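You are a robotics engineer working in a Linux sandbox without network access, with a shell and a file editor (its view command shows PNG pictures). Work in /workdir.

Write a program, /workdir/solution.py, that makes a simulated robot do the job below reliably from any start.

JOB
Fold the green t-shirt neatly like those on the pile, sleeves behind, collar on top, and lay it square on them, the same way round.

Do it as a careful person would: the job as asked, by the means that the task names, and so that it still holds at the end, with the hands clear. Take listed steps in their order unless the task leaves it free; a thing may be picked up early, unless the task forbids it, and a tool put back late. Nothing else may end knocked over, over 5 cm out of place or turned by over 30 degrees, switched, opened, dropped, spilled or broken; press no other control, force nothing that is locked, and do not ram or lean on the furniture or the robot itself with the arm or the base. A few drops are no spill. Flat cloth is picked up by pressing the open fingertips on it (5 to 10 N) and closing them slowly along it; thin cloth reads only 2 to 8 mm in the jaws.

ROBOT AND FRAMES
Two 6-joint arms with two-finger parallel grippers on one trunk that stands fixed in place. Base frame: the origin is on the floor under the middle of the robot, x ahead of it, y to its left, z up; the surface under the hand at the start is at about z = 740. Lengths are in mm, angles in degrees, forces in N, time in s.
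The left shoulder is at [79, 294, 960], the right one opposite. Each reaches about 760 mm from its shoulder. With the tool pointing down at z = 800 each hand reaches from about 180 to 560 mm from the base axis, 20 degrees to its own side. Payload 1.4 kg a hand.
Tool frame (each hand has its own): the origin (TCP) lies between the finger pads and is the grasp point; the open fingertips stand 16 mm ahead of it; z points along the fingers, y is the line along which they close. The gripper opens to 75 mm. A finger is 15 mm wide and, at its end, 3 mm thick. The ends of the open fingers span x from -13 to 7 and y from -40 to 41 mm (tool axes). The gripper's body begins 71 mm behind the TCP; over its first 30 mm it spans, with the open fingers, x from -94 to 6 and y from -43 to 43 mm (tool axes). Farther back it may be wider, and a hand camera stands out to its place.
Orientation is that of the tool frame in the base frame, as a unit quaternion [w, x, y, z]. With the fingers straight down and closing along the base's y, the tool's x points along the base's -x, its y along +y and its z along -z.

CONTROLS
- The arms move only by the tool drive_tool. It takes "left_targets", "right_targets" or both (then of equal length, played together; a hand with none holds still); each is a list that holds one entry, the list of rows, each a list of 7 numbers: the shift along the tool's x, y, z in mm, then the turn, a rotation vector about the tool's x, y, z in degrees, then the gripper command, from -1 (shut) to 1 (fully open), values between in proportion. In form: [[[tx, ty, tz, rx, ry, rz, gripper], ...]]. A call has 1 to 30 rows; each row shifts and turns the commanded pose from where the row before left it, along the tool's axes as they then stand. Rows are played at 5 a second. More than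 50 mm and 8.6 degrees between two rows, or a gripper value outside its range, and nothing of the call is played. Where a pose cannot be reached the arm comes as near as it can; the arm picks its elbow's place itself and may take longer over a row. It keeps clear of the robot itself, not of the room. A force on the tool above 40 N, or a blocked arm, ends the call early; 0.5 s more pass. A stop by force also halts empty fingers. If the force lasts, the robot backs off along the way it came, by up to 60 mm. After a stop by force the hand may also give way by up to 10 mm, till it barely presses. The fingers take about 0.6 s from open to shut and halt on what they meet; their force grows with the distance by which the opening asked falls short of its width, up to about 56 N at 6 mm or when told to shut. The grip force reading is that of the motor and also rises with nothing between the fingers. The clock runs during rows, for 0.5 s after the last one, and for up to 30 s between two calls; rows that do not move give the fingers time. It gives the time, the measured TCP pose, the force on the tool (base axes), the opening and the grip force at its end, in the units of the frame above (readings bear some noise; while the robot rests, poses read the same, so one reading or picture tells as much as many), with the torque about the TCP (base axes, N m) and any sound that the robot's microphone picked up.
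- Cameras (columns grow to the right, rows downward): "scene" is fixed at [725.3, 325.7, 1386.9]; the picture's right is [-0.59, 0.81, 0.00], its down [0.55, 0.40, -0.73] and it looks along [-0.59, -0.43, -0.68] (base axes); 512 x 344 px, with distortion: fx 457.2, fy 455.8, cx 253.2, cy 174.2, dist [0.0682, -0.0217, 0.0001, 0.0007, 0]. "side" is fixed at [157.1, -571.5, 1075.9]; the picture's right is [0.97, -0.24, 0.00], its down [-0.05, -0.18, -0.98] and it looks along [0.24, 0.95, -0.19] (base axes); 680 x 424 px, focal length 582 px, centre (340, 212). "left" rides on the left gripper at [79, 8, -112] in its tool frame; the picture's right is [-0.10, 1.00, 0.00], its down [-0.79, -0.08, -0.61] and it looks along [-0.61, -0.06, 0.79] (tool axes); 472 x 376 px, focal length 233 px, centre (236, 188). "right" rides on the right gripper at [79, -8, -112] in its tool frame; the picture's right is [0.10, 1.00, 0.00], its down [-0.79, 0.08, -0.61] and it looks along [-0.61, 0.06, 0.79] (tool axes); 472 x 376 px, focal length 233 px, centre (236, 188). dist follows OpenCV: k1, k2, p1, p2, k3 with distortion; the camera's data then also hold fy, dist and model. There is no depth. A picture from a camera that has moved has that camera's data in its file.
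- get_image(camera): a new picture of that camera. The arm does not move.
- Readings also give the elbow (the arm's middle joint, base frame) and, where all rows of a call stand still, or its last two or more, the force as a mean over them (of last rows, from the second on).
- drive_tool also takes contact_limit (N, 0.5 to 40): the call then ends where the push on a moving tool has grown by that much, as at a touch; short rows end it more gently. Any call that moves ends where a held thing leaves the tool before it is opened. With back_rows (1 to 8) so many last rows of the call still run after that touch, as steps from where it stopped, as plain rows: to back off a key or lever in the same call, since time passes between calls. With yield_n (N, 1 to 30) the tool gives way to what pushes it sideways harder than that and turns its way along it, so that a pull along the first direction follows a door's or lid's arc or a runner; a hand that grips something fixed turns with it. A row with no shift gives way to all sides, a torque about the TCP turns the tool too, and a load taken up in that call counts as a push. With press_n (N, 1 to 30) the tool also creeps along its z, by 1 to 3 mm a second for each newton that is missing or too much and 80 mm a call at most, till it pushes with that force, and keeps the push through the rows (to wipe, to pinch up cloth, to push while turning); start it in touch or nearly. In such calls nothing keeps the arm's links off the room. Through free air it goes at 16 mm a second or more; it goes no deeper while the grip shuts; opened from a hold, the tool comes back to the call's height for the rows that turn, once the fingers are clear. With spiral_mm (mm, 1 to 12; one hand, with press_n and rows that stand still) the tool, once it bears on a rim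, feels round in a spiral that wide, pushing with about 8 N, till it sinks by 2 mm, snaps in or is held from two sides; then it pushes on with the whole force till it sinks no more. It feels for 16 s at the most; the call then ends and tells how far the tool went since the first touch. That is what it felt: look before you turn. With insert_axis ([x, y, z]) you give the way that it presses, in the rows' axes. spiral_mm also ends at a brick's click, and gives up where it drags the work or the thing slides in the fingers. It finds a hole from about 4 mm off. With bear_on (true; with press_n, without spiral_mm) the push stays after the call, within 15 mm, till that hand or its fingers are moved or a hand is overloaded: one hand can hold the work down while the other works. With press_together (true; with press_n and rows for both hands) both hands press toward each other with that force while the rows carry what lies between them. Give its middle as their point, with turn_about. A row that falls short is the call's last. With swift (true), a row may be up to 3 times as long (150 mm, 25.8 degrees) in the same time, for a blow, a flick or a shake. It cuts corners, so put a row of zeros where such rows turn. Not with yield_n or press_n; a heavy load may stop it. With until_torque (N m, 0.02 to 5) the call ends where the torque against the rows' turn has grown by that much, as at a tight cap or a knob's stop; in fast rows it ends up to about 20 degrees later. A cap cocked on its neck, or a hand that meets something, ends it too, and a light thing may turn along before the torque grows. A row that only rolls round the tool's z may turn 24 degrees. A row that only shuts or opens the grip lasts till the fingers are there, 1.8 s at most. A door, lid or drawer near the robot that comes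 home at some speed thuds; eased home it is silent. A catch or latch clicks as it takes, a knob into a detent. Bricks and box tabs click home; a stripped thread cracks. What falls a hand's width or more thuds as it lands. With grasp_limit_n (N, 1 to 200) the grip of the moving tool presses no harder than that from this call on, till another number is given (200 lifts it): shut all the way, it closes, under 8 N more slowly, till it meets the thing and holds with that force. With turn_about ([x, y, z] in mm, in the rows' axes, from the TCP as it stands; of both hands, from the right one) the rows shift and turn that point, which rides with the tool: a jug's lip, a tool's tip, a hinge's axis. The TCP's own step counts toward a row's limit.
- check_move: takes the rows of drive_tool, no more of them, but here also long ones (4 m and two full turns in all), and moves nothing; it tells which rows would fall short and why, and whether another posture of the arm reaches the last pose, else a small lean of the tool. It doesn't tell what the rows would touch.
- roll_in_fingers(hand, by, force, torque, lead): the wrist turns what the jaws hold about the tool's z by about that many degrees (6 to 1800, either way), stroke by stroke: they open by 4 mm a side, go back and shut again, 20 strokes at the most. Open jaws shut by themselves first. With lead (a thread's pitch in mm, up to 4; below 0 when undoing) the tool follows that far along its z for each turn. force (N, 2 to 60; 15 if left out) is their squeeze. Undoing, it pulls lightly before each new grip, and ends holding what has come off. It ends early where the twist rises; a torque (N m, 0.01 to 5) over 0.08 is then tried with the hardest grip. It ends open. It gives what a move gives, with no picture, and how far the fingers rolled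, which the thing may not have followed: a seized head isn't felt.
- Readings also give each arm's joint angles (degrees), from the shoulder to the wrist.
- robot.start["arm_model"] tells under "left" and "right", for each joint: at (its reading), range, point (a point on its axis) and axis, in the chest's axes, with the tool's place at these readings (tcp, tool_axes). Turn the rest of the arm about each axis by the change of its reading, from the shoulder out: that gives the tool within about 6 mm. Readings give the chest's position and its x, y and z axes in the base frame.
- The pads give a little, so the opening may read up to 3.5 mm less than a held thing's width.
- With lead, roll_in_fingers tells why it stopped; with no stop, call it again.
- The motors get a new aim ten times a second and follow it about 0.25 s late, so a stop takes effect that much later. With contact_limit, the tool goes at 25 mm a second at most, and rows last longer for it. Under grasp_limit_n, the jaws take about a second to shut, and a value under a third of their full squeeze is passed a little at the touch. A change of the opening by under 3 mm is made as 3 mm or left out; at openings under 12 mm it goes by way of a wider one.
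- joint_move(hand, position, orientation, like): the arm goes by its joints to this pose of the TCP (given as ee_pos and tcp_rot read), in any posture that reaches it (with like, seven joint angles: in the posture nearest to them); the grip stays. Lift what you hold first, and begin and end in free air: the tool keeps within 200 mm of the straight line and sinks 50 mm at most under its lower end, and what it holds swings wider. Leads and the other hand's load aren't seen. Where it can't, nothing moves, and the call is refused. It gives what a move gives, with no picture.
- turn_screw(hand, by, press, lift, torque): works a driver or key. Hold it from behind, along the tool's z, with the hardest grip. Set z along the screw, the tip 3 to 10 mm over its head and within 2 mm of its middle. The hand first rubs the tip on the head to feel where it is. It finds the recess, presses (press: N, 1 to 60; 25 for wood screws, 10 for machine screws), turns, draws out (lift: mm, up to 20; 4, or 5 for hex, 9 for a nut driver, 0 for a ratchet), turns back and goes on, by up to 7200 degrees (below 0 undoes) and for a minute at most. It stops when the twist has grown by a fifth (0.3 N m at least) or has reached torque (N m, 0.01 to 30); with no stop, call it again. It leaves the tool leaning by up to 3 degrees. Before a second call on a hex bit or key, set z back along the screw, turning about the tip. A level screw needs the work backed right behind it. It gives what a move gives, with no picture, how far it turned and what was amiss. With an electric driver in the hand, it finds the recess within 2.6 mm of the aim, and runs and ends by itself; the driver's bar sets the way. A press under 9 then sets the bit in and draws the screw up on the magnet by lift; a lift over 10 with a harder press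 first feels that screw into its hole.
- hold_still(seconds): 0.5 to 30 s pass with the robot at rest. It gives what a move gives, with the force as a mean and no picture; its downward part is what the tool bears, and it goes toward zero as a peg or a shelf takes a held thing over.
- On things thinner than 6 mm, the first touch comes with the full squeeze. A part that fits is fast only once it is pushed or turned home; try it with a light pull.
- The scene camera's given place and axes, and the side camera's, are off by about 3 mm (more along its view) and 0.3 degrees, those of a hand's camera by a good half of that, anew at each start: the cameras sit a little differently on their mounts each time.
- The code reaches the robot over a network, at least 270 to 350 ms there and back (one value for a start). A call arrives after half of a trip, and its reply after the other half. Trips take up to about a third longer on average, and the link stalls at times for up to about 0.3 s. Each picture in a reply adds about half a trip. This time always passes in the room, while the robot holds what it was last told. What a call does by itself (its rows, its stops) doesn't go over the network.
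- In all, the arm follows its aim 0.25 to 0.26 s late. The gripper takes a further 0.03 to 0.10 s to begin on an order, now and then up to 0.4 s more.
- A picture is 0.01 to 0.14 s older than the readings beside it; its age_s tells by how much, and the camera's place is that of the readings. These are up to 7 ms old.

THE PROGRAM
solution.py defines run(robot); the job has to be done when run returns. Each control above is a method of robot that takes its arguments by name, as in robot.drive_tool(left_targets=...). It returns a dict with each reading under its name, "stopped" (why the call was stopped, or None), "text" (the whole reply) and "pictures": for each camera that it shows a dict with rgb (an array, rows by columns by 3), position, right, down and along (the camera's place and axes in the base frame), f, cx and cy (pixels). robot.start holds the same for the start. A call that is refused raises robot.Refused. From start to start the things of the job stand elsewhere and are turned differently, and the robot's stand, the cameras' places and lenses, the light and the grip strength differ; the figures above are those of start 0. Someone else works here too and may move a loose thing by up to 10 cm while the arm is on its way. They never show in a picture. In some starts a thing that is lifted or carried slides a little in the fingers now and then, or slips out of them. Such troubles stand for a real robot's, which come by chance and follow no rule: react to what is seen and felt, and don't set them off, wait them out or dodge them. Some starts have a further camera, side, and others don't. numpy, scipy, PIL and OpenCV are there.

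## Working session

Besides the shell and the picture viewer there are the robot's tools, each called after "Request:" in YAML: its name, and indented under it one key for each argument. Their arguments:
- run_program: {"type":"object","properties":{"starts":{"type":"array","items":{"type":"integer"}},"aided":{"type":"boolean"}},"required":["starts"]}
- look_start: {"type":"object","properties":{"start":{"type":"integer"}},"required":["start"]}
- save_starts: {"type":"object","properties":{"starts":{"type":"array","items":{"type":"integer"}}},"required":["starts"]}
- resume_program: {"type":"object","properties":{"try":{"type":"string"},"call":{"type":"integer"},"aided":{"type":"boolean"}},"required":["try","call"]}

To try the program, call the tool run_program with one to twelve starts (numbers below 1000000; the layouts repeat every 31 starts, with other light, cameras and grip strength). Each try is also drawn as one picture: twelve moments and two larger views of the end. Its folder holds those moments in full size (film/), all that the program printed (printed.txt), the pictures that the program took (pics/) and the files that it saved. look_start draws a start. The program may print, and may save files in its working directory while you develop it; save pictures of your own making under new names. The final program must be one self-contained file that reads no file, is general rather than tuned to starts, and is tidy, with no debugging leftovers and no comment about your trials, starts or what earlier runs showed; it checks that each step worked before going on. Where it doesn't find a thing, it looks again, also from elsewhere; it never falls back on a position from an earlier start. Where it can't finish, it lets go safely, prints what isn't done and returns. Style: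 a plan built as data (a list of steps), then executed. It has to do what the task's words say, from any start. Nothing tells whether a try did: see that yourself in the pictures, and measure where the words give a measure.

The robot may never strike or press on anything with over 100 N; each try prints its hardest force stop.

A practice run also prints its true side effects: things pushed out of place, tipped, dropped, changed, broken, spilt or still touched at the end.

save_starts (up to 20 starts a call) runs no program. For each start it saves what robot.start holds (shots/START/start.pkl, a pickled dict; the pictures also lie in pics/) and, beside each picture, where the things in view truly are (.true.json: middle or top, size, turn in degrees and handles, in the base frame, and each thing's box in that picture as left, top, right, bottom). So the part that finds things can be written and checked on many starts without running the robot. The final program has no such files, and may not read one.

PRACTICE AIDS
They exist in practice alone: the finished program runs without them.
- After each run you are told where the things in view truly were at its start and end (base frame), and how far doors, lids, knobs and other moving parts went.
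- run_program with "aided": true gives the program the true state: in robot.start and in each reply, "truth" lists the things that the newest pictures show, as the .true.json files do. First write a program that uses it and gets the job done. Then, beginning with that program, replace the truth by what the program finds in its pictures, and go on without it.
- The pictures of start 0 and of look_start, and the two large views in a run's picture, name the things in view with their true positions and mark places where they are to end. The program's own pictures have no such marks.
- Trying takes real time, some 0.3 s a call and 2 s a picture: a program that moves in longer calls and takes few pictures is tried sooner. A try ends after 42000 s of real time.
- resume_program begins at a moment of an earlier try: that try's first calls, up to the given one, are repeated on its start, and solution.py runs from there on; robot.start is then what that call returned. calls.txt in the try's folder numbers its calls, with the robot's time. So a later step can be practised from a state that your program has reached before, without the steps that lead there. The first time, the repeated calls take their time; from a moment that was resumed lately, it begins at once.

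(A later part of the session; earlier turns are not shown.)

```bash
cd /workdir && cat src/d_arms.py src/f_hands.py
```

```text
# ---------------------------------------------------------------- moving

# Outer points of the gripper's body and camera (tool axes), and the leans that a carrying hand may take.
BODY = np.array([(100, 0, -112), (85, 0, -90), (-94, 50, -71), (-94, -50, -71), (6, 50, -71), (6, -50, -71),
                 (-44, 70, -110), (-44, -70, -110), (-90, 0, -200), (0, 0, -240)], float)
LEANS = np.array([(a, b, 0) for a in np.arange(-96, 97, 8.) for b in np.arange(-96, 97, 8.) if np.hypot(a, b) < 97])
LEANING = Rot.from_rotvec(LEANS, degrees=True).as_matrix()
GIVES = np.array([0, 12, -12, 25, -25, 45, -45, 80, -80])       # by which its yaw may give way
ARMS_APART = 156.           # the least distance between the two arms' middle lines


def slack(hand, p, R):
    """How comfortably the arm takes this pose, clear of table and stand; below zero it cannot."""
    q, spare = ik(hand, p, R)
    wrist = np.asarray(p, float) - R @ WRIST_TO_TCP - shoulder(hand)
    body = np.asarray(p, float)[..., None, :] + BODY @ np.swapaxes(R, -1, -2)
    over_stand = np.maximum(body[..., 0] - STAND[0], body[..., 2] - STAND[1] - 55)
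    room = np.minimum(body[..., 2] - TABLE_Z, over_stand).min(-1) - 10
    return np.min([spare / 2, (q - LOW).min(-1), (HIGH - q).min(-1), 110 - np.abs(q[..., 0]), room / 2,
                   np.hypot(wrist[..., 0], wrist[..., 1]) / 4 - 20], axis=0)


def steer(hand, R, points, yaws, others=None):
    """Tool axes along a path: as upright and as steady as reach allows, the wrist kept away from the other hand."""
    last, cost, trail = R[None], np.zeros(1), []
    for k, (p, yaw) in enumerate(zip(points, yaws)):
        other = 1e3 * UP if others is None else others[k] - p
        liked = np.cross(unit(other), UP) * np.clip((330 - np.linalg.norm(other)) / 5, 0, 30)
        tools = np.concatenate([LEANING @ tool(yaw + give) for give in GIVES])
        intrusion = tools @ [-44, 0, -80] @ unit(other) - (np.linalg.norm(other) - ARMS_APART) / 2
        own = (np.add.outer(.8 * np.abs(GIVES), np.linalg.norm(LEANS - liked, axis=1) / 3).ravel()
               + 4 * excess(6 - slack(hand, p, tools)) ** 2 + 2 * excess(intrusion))
        best = np.argsort(own)[:700]
        tools = tools[best]
        swing = np.degrees(np.arccos(np.clip((tools.reshape(-1, 9) @ last.reshape(-1, 9).T - 1) / 2, -1, 1)))
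        total = cost + swing ** 2 / 8
        trail.append((tools, total.argmin(1)))
        last, cost = tools, total.min(1) + own[best]
    k, axes = int(cost.argmin()), []
    for tools, before in trail[::-1]:
        axes.append(tools[k])
        k = before[k]
    return axes[::-1]


def yaw_of(R):
    """The tool's turn about the vertical, its lean taken out."""
    upright = turn(np.cross(R[:, 2], -UP), np.degrees(np.arccos(np.clip(-R[2, 2], -1, 1)))) @ R
    return heading(-upright[:, 0])


def blend(a, b, share):
    """The pose part of the way from a to b."""
    r = rotvec(a[1].T @ b[1])
    return a[0] + share * (b[0] - a[0]), a[1] @ turn(r, share * np.linalg.norm(r))


class Arms:
    """Drives both arms in true base coordinates, through the rig's calibration."""

    def __init__(self, robot, rig):
        self.robot, self.rig, self.reply = robot, rig, robot.start
        self.sent = {h: self.read(h) for h in HANDS}
        self.grip = {h: 1. for h in HANDS}

    def read(self, hand):
        return np.array(self.reply[hand + "_ee_pos"], float), quat(self.reply[hand + "_tcp_rot"])

    def true(self, hand, pose):
        return fk(hand, self.rig.true_joints(hand, ik(hand, *pose)[0]))

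    def at(self, hand):
        return self.true(hand, self.read(hand))

    def aim(self, hand):
        return self.true(hand, self.sent[hand])

    def gap(self, hand):
        return float(self.reply[hand + "_finger_gap"])

    def force(self, hand):
        return np.array(self.reply[hand + "_ft_force"], float)

    def command(self, hand, p, R):
        q = self.rig.read_joints(hand, ik(hand, p, R)[0])
        return fk(hand, np.clip(q, LOW + [1, 1, 16, 1, 1, 1], HIGH - 1))

    def play(self, paths, **options):
        """paths: for each hand a list of (commanded place, axes, grip), one a row. False if it ended early."""
        count = max(len(path) for path in paths.values())
        for first in range(0, count, 30):
            rows = {}
            for h, path in paths.items():
                rows[h + "_targets"] = [[]]
                for p, R, g in (path + [path[-1]] * (count - len(path)))[first:first + 30]:
                    p0, R0 = self.sent[h]
                    rows[h + "_targets"][0].append([float(v) for v in (*R0.T @ (p - p0), *rotvec(R0.T @ R), g)])
                    self.sent[h], self.grip[h] = (p, R), g
            self.reply = self.robot.drive_tool(**rows, **options)
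            if self.reply["stopped"] or "out of reach" in self.reply["text"]:
                self.sent.update({h: self.read(h) for h in paths})
                return False
        return True

    @staticmethod
    def cut(starts, between, step, angle):
        """Cuts a move into as few rows as keep every hand within a row's limits."""
        def size(a, b):
            return max(max(np.linalg.norm(b[h][0] - a[h][0]) / step,
                           np.linalg.norm(rotvec(a[h][1].T @ b[h][1])) / angle) for h in starts)

        shares = np.linspace(0, 1, 9)
        fine = [starts] + [{h: between(h, t) for h in starts} for t in shares[1:]]
        length = np.cumsum([0] + [size(a, b) + 1e-6 for a, b in zip(fine, fine[1:])])
        rows, last = [], starts
        for t in np.interp(np.linspace(0, length[-1], int(1.02 * length[-1]) + 2)[1:], length, shares):
            row = {h: between(h, t) for h in starts}
            parts = int(size(last, row) / 1.03) + 1
            rows += [{h: (*blend(last[h], row[h], (i + 1) / parts), row[h][2]) for h in starts} for i in range(parts)]
            last = row
        return {h: [row[h] for row in rows] for h in starts}

    def route(self, ways, step):
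        """ways: for each hand equally many waypoints (true place, axes, grip or None)."""
        paths = {h: [] for h in ways}
        last = {h: (*self.aim(h), self.grip[h]) for h in ways}
        for k in range(len(next(iter(ways.values())))):
            goal = {h: (np.asarray(w[k][0], float), w[k][1], last[h][2] if w[k][2] is None else w[k][2])
                    for h, w in ways.items()}

            def between(h, t):
                return (*self.command(h, *blend(last[h], goal[h], t)), goal[h][2])

            starts = {h: paths[h][-1] if paths[h] else self.sent[h] for h in ways}
            for h, rows in self.cut(starts, between, step, 8.2).items():
                paths[h] += rows
            last = goal
        return paths

    def move(self, ways, step=45.):
        return self.play(self.route(ways, step))

    def carry(self, tracks, step=45., grip=None):
        """tracks: for each hand equally many places (x, y, z), each with a new yaw as a fourth number if it turns."""
        marks = {}
        for h, track in tracks.items():
            p, R = self.aim(h)
            out = heading(p - shoulder(h))
            marks[h] = [np.r_[p, out + wrap(yaw_of(R) - out)]]
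            for w in track:
                marks[h].append(np.r_[w, marks[h][-1][3]][:4])
        legs = np.max([np.linalg.norm(np.diff(m, axis=0) * [1, 1, 1, step / 8], axis=1) for m in marks.values()], 0)
        counts = np.ceil(legs / (2 * step) + 1e-6).astype(int)
        fine = {h: np.vstack([np.linspace(a, b, n + 1)[1:] for a, b, n in zip(m, m[1:], counts)])
                for h, m in marks.items()}
        ways = {}
        for h, f in fine.items():
            others = next((g[:, :3] for k, g in fine.items() if k != h), None)
            ways[h] = [(w[:3], R, grip) for w, R in zip(f, steer(h, self.aim(h)[1], f[:, :3], f[:, 3], others))]
        return self.move(ways, step * 1.05)

    def posture(self, goals, grip=1.):
        """Goes by the joints to the given readings."""
        now = {h: ik(h, *self.sent[h])[0] for h in goals}
        rows = self.cut({h: self.sent[h] for h in goals},
                        lambda h, t: (*fk(h, now[h] + t * (np.array(goals[h]) - now[h])), grip), 80., 18.)
        return self.play(rows, swift=True)

    def look(self, camera):
        return self.rig.view(camera, self.robot.get_image(camera=camera)["pictures"][camera])


# ---------------------------------------------------------------- handling cloth

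PARKED = [-25, 5, 75, 84, 90, 60]
FULL_REACH = 668.           # from a shoulder, for a hand that may lean as it likes
NEAREST_X = 240.            # a hand keeps this far ahead of the trunk
HELD_GAP = 1.2              # the jaws read more than this on cloth


def tips_at(xy, z, R, grip=None):
    """The waypoint that puts the fingertips at a place."""
    return np.array([*xy, z]) - TIP * R[:, 2], R, grip


def pinch_axes(hand, xy, yaw, period=180.):
    """Axes that close along the table, as near to yaw and as upright as the arm's reach allows."""
    out = heading(xy - shoulder(hand)[:2])
    first = out - 110 + (yaw - out + 110) % 5
    y, lean = (a.ravel() for a in np.meshgrid(first + np.arange(0, 220, 5.), np.arange(-30, 51, 5.)))
    R = np.array([tool(*c) for c in zip(y, lean)])
    ease = np.min([slack(hand, np.array([*xy, TABLE_Z + dz]) - TIP * R[:, :, 2], R) for dz in (-3, 45)], 0)
    cost = np.abs(wrap(y - yaw, period)) + .7 * np.abs(lean) + .15 * np.abs(y - out) + 8 * np.clip(4 - ease, 0, None)
    if ease.max() < 0:
        raise Trouble("the cloth is out of the %s hand's reach" % hand)
    return R[np.where(ease < 0, np.inf, cost).argmin()]


class Hands(Arms):
    """Pinching, carrying and laying down."""

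    def holds(self, hand):
        return self.grip[hand] < -.9 and HELD_GAP < self.gap(hand) < 20

    def tips(self, hand):
        p, R = self.at(hand)
        return p + TIP * R[:, 2]

    def must(self, done):
        if not done and self.reply["stopped"]:
            raise Trouble("a move was stopped: %s" % self.reply["stopped"])

    def park(self, *hands):
        self.must(self.posture({h: PARKED for h in hands}))

    def hover(self, grasps, opening, z=TABLE_Z + 105):
        """grasps: for each hand the place and the axes that it is to come down with."""
        goals = {}
        for h, (xy, R) in grasps.items():
            p, out = tips_at(xy, z, R)[0], heading(xy - shoulder(h)[:2])
            if slack(h, p, R) < 3:
                R = steer(h, R, [p], [out + wrap(yaw_of(R) - out)])[0]
            goals[h] = ik(h, *self.command(h, p, R))[0]
        self.must(self.posture(goals, opening))

    def come_down(self, grasps, z):
        """Lowers the fingertips to just over z; returns the grasps, shifted by what the joints lag."""
        self.must(self.move({h: [tips_at(xy, z + dz, R) for dz in (45, 14)] for h, (xy, R) in grasps.items()}))
        return {h: (xy + .8 * np.clip(xy - self.tips(h)[:2], -10, 10), R) for h, (xy, R) in grasps.items()}

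    def pinch(self, grasps, least=HELD_GAP, depth=10., sweep=(0., 0.)):
        """Presses the open fingertips on the cloth and closes them along it, moving on by sweep as they close."""
        opening = {h: self.grip[h] for h in grasps}
        grasps = self.come_down(grasps, TABLE_Z)
        for attempt in range(3):
            ways, z = {}, TABLE_Z - depth - 3 * attempt
            for h, (xy, R) in grasps.items():
                ways[h] = [tips_at(xy, TABLE_Z + 2, R), tips_at(xy, z, R)]
                for k, share in enumerate(np.minimum(np.arange(1, 9) / 7, 1)):
                    grip = opening[h] - share * (1 + opening[h])
                    ways[h].append(tips_at(xy + share * np.array(sweep), z, R @ turn(UP, .25 * (-1) ** k), grip))
            self.move(ways)
            enough = least if attempt < 2 else HELD_GAP
            grasps = {h: g for h, g in grasps.items() if not (self.holds(h) and self.gap(h) > enough)}
            if not grasps:
                return
            self.must(self.move({h: [tips_at(xy, TABLE_Z + dz, R, opening[h]) for dz in (0, 3, 6, 14)]
                                 for h, (xy, R) in grasps.items()}))
        raise Again("the fingers did not get hold of the cloth")

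    def haul(self, tracks):
        """Carries cloth along the tracks and checks that it is still held."""
        done = self.carry(tracks)
        if not all(self.holds(h) for h in tracks):
            raise Trouble("the cloth slipped out of the fingers")
        self.must(done)

    def haul_pair(self, way, span, twist=None):
        """way: places (x, y, z, heading) of the middle between the hands; twist: each hand's yaw against the heading."""
        self.haul({h: [(*Frame(w[:2], w[3]).at(0, SIGN[h] * span / 2), w[2], w[3] + twist[h]) for w in way]
                   for h in HANDS})

    def span(self):
        return float(np.linalg.norm(self.at("left")[0] - self.at("right")[0]))

    def stretch(self, middle, span, longest, twist):
        """Draws the hands apart until the cloth between them is taut; returns its length."""
        for span in np.arange(span, longest, 22.):
            if span - self.span() < 0:
                continue
            self.haul_pair([(*middle, 0)], span, twist)
            if span - self.span() > 24:
                return self.span()
        raise Trouble("the hands do not hold the two ends of one edge")

    def release(self, *hands, opening=-.2):
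        self.must(self.move({h: [(self.aim(h)[0] + UP * dz, self.aim(h)[1], opening) for dz in (1.5, 3, 6, 70)]
                             for h in hands}))
```

```bash
cd /workdir && cat src/e_cloth.py src/g_routes.py
```

```text
# ---------------------------------------------------------------- finding the shirts

SHIRT_WIDTH, SHIRT_LENGTH = 480., 679.      # a flat t-shirt, from the hem to the collar's peaks
NECK = 148.                                 # between the collar's peaks


class Frame:
    """A place and a heading on the table; its own coordinates run ahead and to the left."""

    def __init__(self, origin, deg):
        self.origin, self.heading = np.array(origin, float), float(deg)

    def at(self, ahead, left=0.):
        return self.origin + spin(self.heading) @ [ahead, left]

    def local(self, points):
        return (points - self.origin) @ spin(self.heading)

    def box(self, length, width):
        return np.array([self.at(a * length / 2, b * width / 2) for a, b in ((1, 1), (1, -1), (-1, -1), (-1, 1))])


class Blob:
    """A patch of cloth in a top view."""

    def __init__(self, mask):
        self.mask = mask
        self.points = TopView.place(np.argwhere(mask)[:, ::-1])
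        self.area = len(self.points) * TopView.CELL ** 2
        self.middle = self.points.mean(0)
        rim = max(cv2.findContours(np.uint8(mask), cv2.RETR_EXTERNAL, cv2.CHAIN_APPROX_NONE)[0], key=len)
        self.rim = TopView.place(rim[:, 0])
        self.field = (ndi.distance_transform_edt(~mask) - ndi.distance_transform_edt(mask) + mask - .5) * TopView.CELL

    def outside(self, points):
        """How far points lie outside the cloth; below zero they lie on it."""
        cells = TopView.cell(points)
        return ndi.map_coordinates(self.field, [cells[..., 1], cells[..., 0]], order=1, mode="nearest")

    def extreme(self, deg, near=None, within=1e9):
        """The rim's farthest point toward a heading, if asked only among those near a place."""
        rim = self.rim if near is None else self.rim[np.linalg.norm(self.rim - near, axis=1) < within]
        if len(rim) == 0:
            raise Again("the cloth is not where it was expected")
        far = rim @ compass(deg)
        return rim[far > far.max() - 1.5].mean(0)

    def long_axis(self):
        return heading(np.linalg.eigh(np.cov(self.points.T))[1][:, 1])


def patches(mask):
    """The patches of a mask that are large enough to be a shirt, the largest first."""
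    label, count = ndi.label(mask)
    sizes = np.bincount(label.ravel(), minlength=count + 1)[1:] * TopView.CELL ** 2
    return [Blob(label == i + 1) for i in np.argsort(-sizes) if sizes[i] > 15000]


def footprint(corners):
    return cv2.fillPoly(np.zeros(TopView.SHAPE, np.uint8), [np.int32(np.round(TopView.cell(corners)))], 1) > 0


class Heap:
    """A dropped shirt: it tapers to a tip, and at its broad end a shoulder and a corner of the hem show."""

    def __init__(self, blob):
        def breadth(deg):
            ahead = blob.points @ compass(deg)
            return np.sum(ahead > ahead.max() - 110)

        pointed = min((blob.long_axis(), blob.long_axis() + 180), key=breadth)
        self.rim, self.tip = blob.rim, blob.extreme(pointed)
        self.axis = heading(blob.middle - self.tip)
        self.shoulder_out, self.hem_out = self.axis - 52, self.axis + 70
        self.shoulder = blob.extreme(self.shoulder_out, blob.middle + 190 * compass(self.axis - 25), 110)
        self.hem = blob.extreme(self.hem_out, blob.middle + 145 * compass(self.axis + 58), 45)


class Body(Frame):
    """A spread shirt with its collar to the robot's right, measured from the near corner of its hem:
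    ahead runs toward the collar, left away from the robot."""

    def __init__(self, blob):
        seam, hem = np.arange(20., 380, 12), np.arange(20., 200, 12)
        points = np.vstack([np.c_[seam, 0 * seam], np.c_[0 * hem, hem]])
        normals = np.array([(0., -1.)] * len(seam) + [(-1., 0.)] * len(hem))

        def misses(origins, deg):
            p, n = origins[..., None, :] + points @ spin(deg).T, normals @ spin(deg).T
            return np.maximum(np.abs(blob.outside(p + 7 * n) - 7), np.abs(blob.outside(p - 7 * n) + 7))

        grid = np.stack(np.meshgrid(np.arange(-3, 4.), np.arange(-3, 4.)), -1).reshape(-1, 2)
        origins, turns = blob.rim[::4], np.arange(-122, -57, 4.)
        for step in (10, 6, 3, 1.5, .7):
            costs = np.array([(1 - 1 / (1 + (misses(origins, deg) / (6 + step)) ** 2)).mean(-1) for deg in turns])
            i, j = np.unravel_index(costs.argmin(), costs.shape)
            super().__init__(origins[j], turns[i])
            origins, turns = self.origin + .6 * step * grid, self.heading + step * np.arange(-3, 4) / 10
        self.fit = float(np.mean(misses(self.origin, self.heading) < 10))

    def collar_peak(self, blob):
        """The rim's farthest point toward the collar, on the near half of the shirt."""
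        rim = self.local(blob.rim)
        rim = rim[(rim[:, 1] > 70) & (rim[:, 1] < SHIRT_WIDTH / 2 - 10)]
        if len(rim) == 0:
            raise Again("the collar is not in sight")
        return self.at(*rim[rim[:, 0] > rim[:, 0].max() - 1.5].mean(0))

    def on_shoulder(self, blob, distance, inset):
        """The point this far down the near shoulder from the collar's peak, a little inside its edge."""
        peak = self.collar_peak(blob)
        rim = blob.rim[self.local(blob.rim)[:, 1] < self.local(peak)[1] - distance / 2]
        rim = rim[np.abs(np.linalg.norm(rim - peak, axis=1) - distance) < 4]
        if len(rim) == 0:
            raise Again("the near shoulder is not in sight")
        return rim.mean(0) - inset * compass(self.heading)


class Oblong(Frame):
    """A folded shirt, or a pile of them: its middle, the heading of its collar, and its measures."""

    def __init__(self, blob, collar):
        super().__init__(blob.middle, collar)
        for band in (30, 10, 5):
            rim = self.local(blob.rim)
            back, front = rim[:, 0].min(), rim[:, 0].max()
            flank = rim[(rim[:, 0] > back + 45) & (rim[:, 0] < front - 65)]
            self.sides = [self.line(flank[flank[:, 1] * sign > 0], band) for sign in (1, -1)]
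            slope, offset = np.mean(self.sides, axis=0)
            rear = rim[(np.abs(rim[:, 1] - offset) < 90) & (rim[:, 0] < 0)]
            back = np.median(rear[:, 0]) if len(rear) else back
            self.origin, self.heading = self.at((back + front) / 2, offset), self.heading + np.degrees(np.arctan(slope))
        self.rim = rim = self.local(blob.rim)
        self.peaks = np.array([self.foremost(*sorted((30 * sign, 120 * sign))) for sign in (1, -1)])
        self.length = float(self.peaks[:, 0].mean() + (front - back) / 2)
        self.back, self.width = float(back - front) / 2, float(self.sides[0][1] - self.sides[1][1])
        self.neck = float(self.peaks[:, 1].mean())
        self.dip = float(self.peaks[:, 0].mean() - self.foremost(self.neck - 12, self.neck + 12)[0])
        self.fill = blob.area / (self.length * self.width)

    @staticmethod
    def line(points, band):
        if len(points) < 20:
            raise Again("the folded shirt has no straight sides")
        fit = np.polyfit(*points.T, 1)
        for _ in range(4):
            fit = np.polyfit(*points.T, 1, w=1 / np.hypot(1, (np.polyval(fit, points[:, 0]) - points[:, 1]) / band))
        return fit

    def foremost(self, right, left):
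        rim = self.rim[(self.rim[:, 1] > right) & (self.rim[:, 1] < left)]
        if len(rim) == 0:
            raise Again("the folded shirt shows no collar")
        return rim[rim[:, 0] > rim[:, 0].max() - 1.5].mean(0)

    def placed(self, spot):
        """The same thing, expected at another spot."""
        other = copy.copy(self)
        other.origin, other.heading = spot.origin, spot.heading
        return other

    def outline(self, margin=0.):
        return self.box(self.length + 2 * margin, self.width + 2 * margin)

    def still_in(self, cloth):
        """Whether it lies where it lay, though other cloth may now touch it."""
        around = footprint(self.outline(30)) & ~footprint(self.outline(10))
        return cloth[footprint(self.outline(-10))].mean() > .96 and cloth[around].mean() < .3

    def edges(self, ahead):
        """How far to the left its left and its right edge lie, this far from its back end."""
        across = self.rim[np.abs(self.rim[:, 0] - self.back - ahead) < 10, 1]
        if not (np.any(across > 0) and np.any(across < 0)):
            raise Again("the folded shirt is shorter than it should be")
        return float(np.median(across[across > 0])), float(np.median(across[across < 0]))


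def find_pile(cloth, near=None):
    """The neatest oblong in a mask, or the one nearest to a place; cloth that touches it is cut away."""
    found = []
    for core in patches(cv2.morphologyEx(np.uint8(cloth), cv2.MORPH_OPEN, disc(35)) > 0):
        (col, row), (a, b), deg = cv2.minAreaRect(np.float32(TopView.cell(core.rim)))
        frame = Frame(TopView.place((col, row)), -90 - deg + (90 if b > a else 0))
        if core.area > .85 * a * b * TopView.CELL ** 2:
            box = frame.box(max(a, b) * TopView.CELL + 50, min(a, b) * TopView.CELL + 14)
            blob = patches(cloth & footprint(box))[0]
            found.append(max((Oblong(blob, wrap(frame.heading + flip)) for flip in (0, 180)), key=lambda o: o.dip))
    if near is not None:
        found = [o for o in found if np.linalg.norm(o.origin - near) < 220]
    if not found:
        raise Again("the pile is not in sight")
    return max(found, key=lambda o: o.fill if near is None else -np.linalg.norm(o.origin - near))


# ---------------------------------------------------------------- planning where things go

PINCH_REACH = 635.          # as far from its shoulder as a hand pinches well
GRIP_SPAN = 160.            # between the hands on a folded shirt
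TRAIL = 350.                # a dragged heap swings round a point this far behind the fingers
PUSH_CURVE = .1             # degrees a millimetre that a pushed pile follows the hand's turn


def outside_box(points, frame, length, width):
    """How far points lie outside an oblong; below zero they lie within it."""
    over = np.abs(frame.local(points)) - [length / 2, width / 2]
    return np.linalg.norm(excess(over), axis=-1) + np.minimum(over.max(-1), 0)


def plan_drag(heap, pile, near_edge):
    """By what to drag the heap's tip so that its shoulder comes within the right hand's reach, and where that ends."""
    points = np.vstack([heap.tip, heap.shoulder, heap.hem, heap.rim[::12]]) - heap.tip

    def dragged(shift):
        axis = heap.axis
        for _ in range(8):
            axis -= np.degrees(compass(axis + 90) @ shift / 8 / TRAIL)
        return heap.tip + shift + points @ spin(axis - heap.axis).T

    def cost(shift):
        tip, shoulder_at, hem, *rim = dragged(shift)
        return (np.linalg.norm(shift) / 8 + excess(reach("right", shoulder_at) - PINCH_REACH + 35)
                + 2 * excess(max(NEAREST_X + 5, near_edge + 15) - hem[0])
                + 3 * excess(max(NEAREST_X + 15, near_edge + 30) - tip[0])
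                + 5 * excess(25 - outside_box(np.array(rim), pile, pile.length, pile.width).min()))

    best = min((far * compass(heap.axis + off) for far in range(0, 281, 10) for off in range(130, 196, 5)), key=cost)
    return best, dragged(best)[1]


def plan_aside(held, heap, grasp):
    """Where the right hand takes the heap's shoulder, so that the left hand has room for its grasp."""
    def room(place):
        R = steer("right", held[1], [place], [yaw_of(held[1])])[0]
        return min(apart(tips_at(grasp[0], TABLE_Z + dz, grasp[1])[:2], (place, R)) for dz in (0, 105, 160))

    places = [np.r_[held[0][:2] + far * compass(heap.axis - 160), 950] for far in range(95, 350, 25)]
    return next((place for place in places if room(place) > ARMS_APART + 15), places[-1])


def plan_push(pile, home):
    """The poses of a pile pushed toward home. It goes square to its left edge and turns with the hand.
    Returns them with a measure of what is then left to wish for."""
    t = np.linspace(0, 1, 13)
    change, bulge = (a.reshape(-1, 1) for a in np.meshgrid(np.arange(-40, 41, 2.), np.arange(-12, 13, 2.)))
    turned = pile.heading + change * t + 4 * bulge * t * (1 - t)
    steps = np.moveaxis(compass((turned[:, 1:] + turned[:, :-1]) / 2 - 90), 0, -1) / (len(t) - 1)
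    way, wanted = steps.sum(1), home.origin - pile.origin
    length = excess(way @ wanted / (way ** 2).sum(1))
    miss = np.linalg.norm(wanted - way * length[:, None], axis=1)
    bend = (np.abs(change) + 4 * np.abs(bulge))[:, 0]
    cost = np.hypot(miss, 1.6 * (turned[:, -1] - home.heading)) + .05 * bend + 10 * excess(bend - PUSH_CURVE * length)
    k = int(cost.argmin())
    places = pile.origin + np.vstack([[0, 0], np.cumsum(steps[k], 0)]) * length[k]
    return [Frame(p, deg) for p, deg in zip(places, turned[k])], float(cost[k])


def plan_staging(pile, packet, near_edge):
    """Where both hands can lay the shirt on the pile, clear of the shirt and on a way that leads back home."""
    corners = packet.outline()
    rim = np.linspace(corners, np.roll(corners, 1, 0), 12).reshape(-1, 2)

    def strain(spot):
        return (3 * excess(reach("left", spot.at(175, GRIP_SPAN / 2)) - FULL_REACH - 4)
                + 3 * excess(NEAREST_X - spot.at(-160, GRIP_SPAN / 2)[0])
                + excess(near_edge - 10 - spot.box(pile.length, pile.width)[:, 0].min())
                + np.interp(outside_box(rim, spot, pile.length, pile.width).min(), [-50, 15, 25, 45], [400, 30, 6, 0]))

    spots = [Frame((x, y), deg) for x in range(380, 541, 10) for y in range(-300, -119, 10) for deg in range(-10, 31, 5)]
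    spots = sorted(spots, key=strain)[:300]
    return min(spots, key=lambda spot: strain(spot) + plan_push(spot, pile)[1] + .1 * abs(spot.heading - pile.heading))
```

```bash
cd /workdir && cat src/h_job.py src/i_plan.py
```

```text
# ---------------------------------------------------------------- the job

SURVEY = [[0, 0, 80, 80, 90, 0], [0, 20, 60, 84, 75, -90], [0, 0, 80, 84, 120, -90], [0, 20, 110, 45, 115, -80],
          [-10, 35, 80, 50, 90, 20], [0, 15, 90, 70, 90, 30], [-20, 10, 70, 84, 90, 60], [0, 0, 80, 84, 90, 90],
          [0, 0, 80, 84, 70, 90], [20, 10, 70, 84, 74, 110]]
SWEEP = [{"right": [-55, 25, 55, 84, 85, 35]}] + [
    {"left": [l, 22, 58, 84, 66, 90 + l], "right": [r, 22, 58, 84, 66, 90 + r]}
    for l, r in ((14, -50), (-8, -30), (-30, -8), (-50, 14))]
ELSEWHERE = [{h: q for h in HANDS} for q in ([-20, 5, 75, 84, 90, 0], [0, 5, 75, 84, 90, 90], [18, 10, 70, 84, 72, 108])]

FLAP = 81.                  # the side fold runs this far inside the seam
FOLDED_LENGTH = 362.        # from the collar's peaks to the cross fold


class Job:
    def __init__(self, robot):
        self.rig = Rig(robot.start)
        self.hands = Hands(robot, self.rig)
        self.views, self.thorough = None, False
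        self.pile = self.home = self.packet = None
        self.pile_z = TABLE_Z + 39

    # ------------------------------------------------------------ looking

    def pictures(self, postures, hands=HANDS):
        views = []
        for goals in postures:
            goals = {h: q for h, q in goals.items() if h in hands}
            self.hands.must(self.hands.posture(goals))
            views += [self.hands.look(h) for h in goals]
        return views

    def top(self, z=TABLE_Z + 3):
        """The table from above; it is looked at anew if anything may have changed."""
        if self.views is None:
            self.views = self.pictures(SWEEP + (ELSEWHERE if self.thorough else []))
        return TopView(self.views, self.rig.table, z)

    def see_pile(self):
        cloth = self.top(self.pile_z).cloth
        if self.packet:
            cloth = cloth & ~footprint(self.packet.outline(12))
        try:
            self.pile = find_pile(cloth, self.pile.origin if self.pile else None)
        except Again:
            if not (self.pile and self.pile.still_in(cloth)):
                raise
        return self.pile

    def shirt_in(self, top):
        found = patches(top.cloth & ~footprint(self.pile.outline(16)))
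        if not found or found[0].area < 50000:
            raise Again("the shirt is not in sight")
        return found[0]

    def see_shirt(self):
        self.see_pile()
        return self.shirt_in(self.top())

    def approach(self, grasps, opening, z=TABLE_Z + 3):
        """Hovers over the places of a grasp and checks there that the cloth still lies as it was seen."""
        before, self.views = self.top(z), None
        idle = [h for h in HANDS if h not in grasps]
        if idle:
            self.hands.park(*idle)
        self.hands.hover(grasps, opening, z + 102)
        hand, (xy, _) = next(iter(grasps.items()))
        now = TopView([self.hands.look(hand)], self.rig.table, z)
        changed = (now.cloth != before.cloth) & now.seen & before.seen & footprint(Frame(xy, 0).box(340, 340))
        other = self.packet if z > TABLE_Z + 10 else self.pile
        if other:
            changed &= ~footprint(other.outline(70))
        if cv2.erode(np.uint8(changed), disc(6)).sum() > 60:
            raise Again("the cloth has been moved")

    # ------------------------------------------------------------ steps

    def calibrate(self):
        views = self.pictures([{h: q for h in HANDS} for q in SURVEY] + (ELSEWHERE if self.thorough else []))
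        self.views = self.pictures(SWEEP)
        if self.rig.fit(views + self.views + [self.hands.look("scene")]) < .55:
            raise Again("the table's edges were not made out")

    def make_room(self):
        """Slides the pile aside if it stands where the heap has to be drawn to."""
        heap = Heap(self.see_shirt())
        if reach("right", plan_drag(heap, self.pile, self.rig.table[0])[1]) > PINCH_REACH + 5:
            room = self.pile.outline()[:, 1].min() - self.rig.table[2]
            self.slide(self.pile, Frame(self.pile.at(0, -min(room - 20, 130)), self.pile.heading))

    def draw_heap_near(self):
        for _ in range(2):
            heap = Heap(self.see_shirt())
            shift, _ = plan_drag(heap, self.pile, self.rig.table[0])
            if reach("right", heap.shoulder) < PINCH_REACH or np.linalg.norm(shift) < 25:
                break
            xy = heap.tip + 20 * compass(heap.axis)
            grasp = {"right": (xy, pinch_axes("right", xy, heap.axis - 76))}
            self.approach(grasp, .8)
            self.hands.pinch(grasp)
            self.hands.haul({"right": [(*xy, 790), (*(xy + shift + 12 * unit(shift)), 790)]})
            self.hands.release("right")
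        if reach("right", Heap(self.see_shirt()).shoulder) > FULL_REACH:
            raise Again("the heap's shoulder is out of reach")

    def spread(self):
        """Hangs the shirt by one side, from shoulder and hem, and lays it out face up."""
        hands, heap = self.hands, Heap(self.see_shirt())
        xy = Frame(heap.shoulder, heap.shoulder_out).at(-16, -12)
        grasp = {"right": (xy, pinch_axes("right", xy, heap.shoulder_out))}
        twist = {"right": wrap(yaw_of(grasp["right"][1]) - heap.shoulder_out, 180)}
        self.approach(grasp, .6)
        hands.pinch(grasp)

        def hem_grasp(corner):
            inside = corner - 22 * compass(heap.hem_out)
            return {"left": (inside, pinch_axes("left", inside, heap.hem_out - 180))}

        grasp = hem_grasp(heap.hem)
        aside = plan_aside(hands.aim("right"), heap, grasp["left"])
        hands.haul({"right": [(*hands.aim("right")[0][:2], 830), aside]})
        hands.hover(grasp, .3)
        close_up = patches(TopView([hands.look("left")], self.rig.table).cloth)
        if close_up and abs(close_up[0].outside(heap.hem[None])[0]) < 25:
            grasp = hem_grasp(close_up[0].extreme(heap.hem_out, heap.hem, 35))
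        twist["left"] = wrap(yaw_of(grasp["left"][1]) - heap.hem_out, 180)
        hands.pinch(grasp)

        y = max(self.pile.outline()[:, 1].max() + 375, min(60, self.rig.table[3] - 500))
        hands.haul({"right": [(aside[0], aside[1] - 40, 980), (420, y - 245, 1050, twist["right"])],
                    "left": [(*grasp["left"][0], 850), (420, y + 245, 1050, twist["left"])]})
        span = hands.stretch((420, y, 1050), 575, 720, twist) + 5
        hands.haul_pair([(380, y, 1290, 0), (275, y, 1280, 0)], span, twist)
        hands.haul_pair([(x, y, z, 0) for x, z in ((270, 1200), (380, 1080), (580, 880), (690, 785))], span, twist)
        hands.release(*HANDS)

    def see_body(self):
        blob = self.see_shirt()
        body = Body(blob)
        if body.fit < .6 or blob.area < .65 * SHIRT_WIDTH * SHIRT_LENGTH:
            raise Again("the shirt does not lie spread out")
        return blob, body

    def fold_sides(self):
        """Lifts the shirt by the near fold line, so that flap and sleeve fall behind, and lays it on its far flap."""
        hands, (blob, body) = self.hands, self.see_body()
        xy = body.at(16, FLAP)
        grasp = {"left": (xy, pinch_axes("left", xy, body.heading + 180))}
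        twist = {"left": yaw_of(grasp["left"][1]) - body.heading - 90}
        self.approach(grasp, .2)
        hands.pinch(grasp)
        dragged = 0.
        for _ in range(3):
            tucked = SHIRT_LENGTH - body.local(body.collar_peak(blob))[0]
            far = min(2 * tucked + 15, 260 - dragged)
            if tucked < 30 or far < 30:
                break
            dragged += far
            hands.haul({"left": [(*xy, 775), (*(xy + dragged * compass(body.heading + 187)), 775)]})
            body.origin = hands.tips("left")[:2] - spin(body.heading) @ [16, FLAP]
            blob = self.shirt_in(TopView(self.pictures(SWEEP[2:], ["right"]), self.rig.table))

        xy = body.on_shoulder(blob, 90, 14)
        grasp = {"right": (xy, pinch_axes("right", xy, body.heading + 180))}
        twist["right"] = yaw_of(grasp["right"][1]) - body.heading - 90
        hands.hover(grasp, .2)
        hands.pinch(grasp)

        y = max(self.pile.outline()[:, 1].max() + 385, min(130, self.rig.table[3] - 350))
        hands.haul({h: [hands.aim(h)[0] + 60 * UP, (400, y + SIGN[h] * 305, 950, twist[h])] for h in HANDS})
        span = hands.stretch((400, y, 950), 655, 740, twist) - 4
        hands.haul_pair([(380, y, 1250, 0), (275, y, 1240, 0)], span, twist)
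        self.lay_doubled(y, span, twist)
        hands.release(*HANDS)

    def lay_doubled(self, y, span, twist):
        """Trails the hanging shirt's lower edge onto the table, then comes back over it."""
        low = {"left": 1041, "right": 1060}
        self.hands.haul({h: [(x, y + SIGN[h] * span / 2, z) for x, z in ((310, 1255), (345, 1243), (550, low[h]))]
                         for h in HANDS})
        way = ((470, 965), (400, 865), (375, 818), (300, 785), (288, 772))
        self.hands.haul_pair([(x, y, z, 0) for x, z in way], span, twist)

    def see_strip(self):
        strip = Oblong(self.see_shirt(), -90)
        if strip.length < SHIRT_LENGTH - 60 or strip.fill < .88:
            raise Again("the shirt does not lie as a straight strip")
        return strip

    def fold_across(self):
        """Lifts the strip by its cross fold, so that the hem falls behind, and lays it down with the collar away."""
        hands, strip = self.hands, self.see_strip()
        ahead = strip.length - FOLDED_LENGTH
        line = Frame(strip.at(strip.back + ahead, np.mean(strip.edges(ahead))), strip.heading)
        near, far, yaw = line.at(0, -GRIP_SPAN / 2), line.at(0, GRIP_SPAN / 2), line.heading + 90
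        grasp = {"right": (near, pinch_axes("right", near, yaw, 360))}
        self.approach(grasp, 1.)
        hands.pinch(grasp, 4.5)
        aside = tool(yaw, 45, yaw + 60)
        hands.must(hands.move({"right": [(np.r_[line.at(10, -GRIP_SPAN / 2), 770], aside, None)]}))
        grasp = {"left": (far, pinch_axes("left", far, yaw, 360))}
        hands.hover(grasp, 1.)
        hands.pinch(grasp, 4.5)

        span, twist = GRIP_SPAN + 8, {"left": 90., "right": 90.}
        hands.must(hands.move({
            "left": [(np.r_[line.at(0, span / 2), 810], tool(yaw, 15, yaw - 40), None),
                     (np.r_[line.at(35, span / 2), 880], tool(yaw, 25, yaw - 50), None)],
            "right": [(np.r_[line.at(0, -span / 2), 810], aside, None),
                      (np.r_[line.at(50, -span / 2), 880], tool(yaw + 5, 40, yaw + 60), None)]}))
        x = max(self.rig.table[0] + 22, NEAREST_X + 20)
        y = shoulder("right")[1] + span / 2 + np.sqrt(FULL_REACH ** 2 - (x + 352 - shoulder("right")[0]) ** 2)
        hands.haul_pair([(420, 40, 1020, -70), (450, 30, 1100, -45), (530, y - 30, 1140, -15), (x + 352, y, 1135, 0)],
                        span, twist)
        hands.haul_pair([(x + 332, y, 1075, 0), (x + 57, y, 800, 0), (x + 22, y, 778, 0)], span, twist)
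        hands.release(*HANDS, opening=0.)

    def see_packet(self):
        self.packet = None
        packet = Oblong(self.see_shirt(), 0)
        if packet.length > self.pile.length + 90 or packet.fill < .85:
            raise Again("the shirt does not lie folded")
        self.packet = packet
        return packet

    def fetch_pile(self):
        """Slides the pile, under the open fingertips, to where both hands reach over it."""
        packet = self.see_packet()
        goal = plan_staging(self.home or self.pile, packet, self.rig.table[0])
        for _ in range(3):
            pile = self.see_pile()
            if np.linalg.norm(goal.origin - pile.origin) < 12 and abs(goal.heading - pile.heading) < 5:
                break
            self.slide(pile, goal)

    def slide(self, pile, goal):
        hands = self.hands
        way = np.linspace([*pile.origin, pile.heading], [*goal.origin, goal.heading], 7)
        for lean in range(0, 50, 5):
            axes = [tool(deg, lean) for deg in way[:, 2]]
            if min(slack("right", *tips_at(w[:2], self.pile_z + dz, R)[:2])
                   for w, R in zip(way, axes) for dz in (-28, 40)) > 3:
                break
        self.approach({"right": (pile.origin, axes[0])}, 1., self.pile_z)
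        self.home = self.home or pile
        for z in np.arange(self.pile_z + 10, TABLE_Z - 20, -12):
            hands.must(hands.move({"right": [tips_at(pile.origin, z, axes[0])]}, 25.))
            if hands.tips("right")[2] - z > 18:
                break
        self.pile_z, hold = hands.tips("right")[2], hands.tips("right")[:2] - pile.origin
        z, aim = self.pile_z - 26, goal.origin
        self.pile = pile.placed(goal)
        hands.must(hands.move({"right": [tips_at(w[:2], z, R) for w, R in zip(way, axes)]}, 22.))
        for _ in range(2):
            aim = aim + np.clip(goal.origin + hold - hands.tips("right")[:2], -35, 35)
            hands.must(hands.move({"right": [tips_at(aim, z, axes[-1])]}, 22.))
        hands.must(hands.move({"right": [tips_at(goal.origin + hold, self.pile_z + dz, axes[-1]) for dz in (-10, 8, 70)]}))

    def stack(self):
        """Takes the folded shirt by its fold and lays it on the pile, collar first."""
        hands, pile, packet = self.hands, self.see_pile(), self.packet
        middle, twist = np.mean(packet.edges(25)), {"left": -90., "right": 90.}
        tilt = turn([*compass(packet.heading - 90), 0], 8)
        grasps = {h: (packet.at(packet.back + 8, middle + SIGN[h] * GRIP_SPAN / 2),
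                      tilt @ tool(packet.heading + twist[h], 27)) for h in HANDS}
        self.approach(grasps, .5)
        hands.pinch(grasps, 4.5, 4., 16 * compass(packet.heading))

        def over_pile(ahead, z):
            return (*pile.at(ahead), z + self.pile_z - TABLE_Z, pile.heading)

        span, start = GRIP_SPAN + 4, packet.at(packet.back + 40, middle)
        hands.haul_pair([(*start, 830, packet.heading), (470, start[1] - 55, 1050, 0),
                         (530, start[1] - 150, 1170, pile.heading / 3), over_pile(175, 1141)], span, twist)
        end = 20 - packet.length / 2
        hands.haul_pair([over_pile(160, 1076), over_pile(end + 35, 801), over_pile(end, 778)], span, twist)
        self.packet = None
        hands.release(*HANDS, opening=0.)

    def return_pile(self):
        """Pushes the pile back to its place with the flat of the open fingers."""
        hands = self.hands
        for _ in range(4 if self.home else 0):
            pile = self.see_pile()
            way, _ = plan_push(pile, self.home)
            far = np.linalg.norm(way[-1].origin - pile.origin)
            if far < 14:
                break
            way = way[:9:2] if far > 230 else way[::2]

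            def beside(spot, out, z):
                return tips_at(spot.at(0, pile.width / 2 + 10 + out), z, tool(spot.heading + 90, -22), 1.)

            self.views = None
            hands.park("left")
            hands.hover({"right": (pile.at(0, pile.width / 2 + 45), tool(pile.heading + 90, -22))}, 1., self.pile_z + 85)
            hands.must(hands.move({"right": [beside(pile, 35, TABLE_Z + dz) for dz in (50, 25, 12, 3)]}))
            self.pile = pile.placed(way[-1])
            hands.must(hands.move({"right": [beside(spot, 0, TABLE_Z + 3) for spot in way]}, 22.))
            hands.must(hands.move({"right": [beside(way[-1], 30, TABLE_Z + 10), beside(way[-1], 45, self.pile_z + 85)]}))

    def let_go(self):
        """Lowers whatever is still held onto the middle of the table, and takes both hands away."""
        hands = self.hands
        holding = [h for h in HANDS if hands.holds(h)]
        if holding:
            middle = np.mean([hands.at(h)[0] for h in holding], axis=0)
            shift = np.array([np.clip(middle[0], 400, 520), np.clip(middle[1], 0, 200), middle[2]]) - middle
            hands.carry({h: [hands.at(h)[0] + shift, (*(hands.at(h)[0] + shift)[:2], 790)] for h in holding})
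            hands.release(*holding)
        low = [h for h in HANDS if hands.at(h)[0][2] < self.pile_z + 50]
        if low:
            hands.carry({h: [hands.at(h)[0] + 25 * UP, hands.at(h)[0] + 110 * UP] for h in low}, grip=1.)
        hands.park(*HANDS)


# ---------------------------------------------------------------- the plan

# Each step: what it is for, how it is done, and how it is checked.
PLAN = [
    ("calibrate arms and cameras on the table's edges", Job.calibrate, Job.see_shirt),
    ("make room beside the heap", Job.make_room, None),
    ("bring the heap within reach", Job.draw_heap_near, None),
    ("spread the shirt out", Job.spread, Job.see_body),
    ("fold the sides and sleeves behind", Job.fold_sides, Job.see_strip),
    ("fold the hem behind", Job.fold_across, Job.see_packet),
    ("bring the pile within reach", Job.fetch_pile, None),
    ("lay the shirt on the pile", Job.stack, None),
]
# These are done even when the plan breaks off.
CLOSING = [
    ("put the pile back in its place", Job.return_pile, None),
    ("take the hands away", Job.let_go, None),
]


def attempt(job, action):
    """Runs an action; if it asks for a new look, it gets one from more places, twice at most."""
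    for retry in range(3):
        try:
            return action(job)
        except Again:
            if retry == 2:
                raise
            job.let_go()
            job.views, job.thorough = None, True


def execute(job, steps):
    """Returns True if every step was done and passed its check."""
    for k, (purpose, *actions) in enumerate(steps):
        try:
            for action in filter(None, actions):
                job.thorough = False
                attempt(job, action)
        except (Trouble, job.hands.robot.Refused) as trouble:
            print("Not done: %s (%s)." % ("; ".join(step[0] for step in steps[k:]), trouble))
            job.let_go()
            job.views = None
            return False
    return True


def run(robot):
    job = Job(robot)
    if execute(job, PLAN) & execute(job, CLOSING):
        print("The shirt is folded and lies on the pile.")
```

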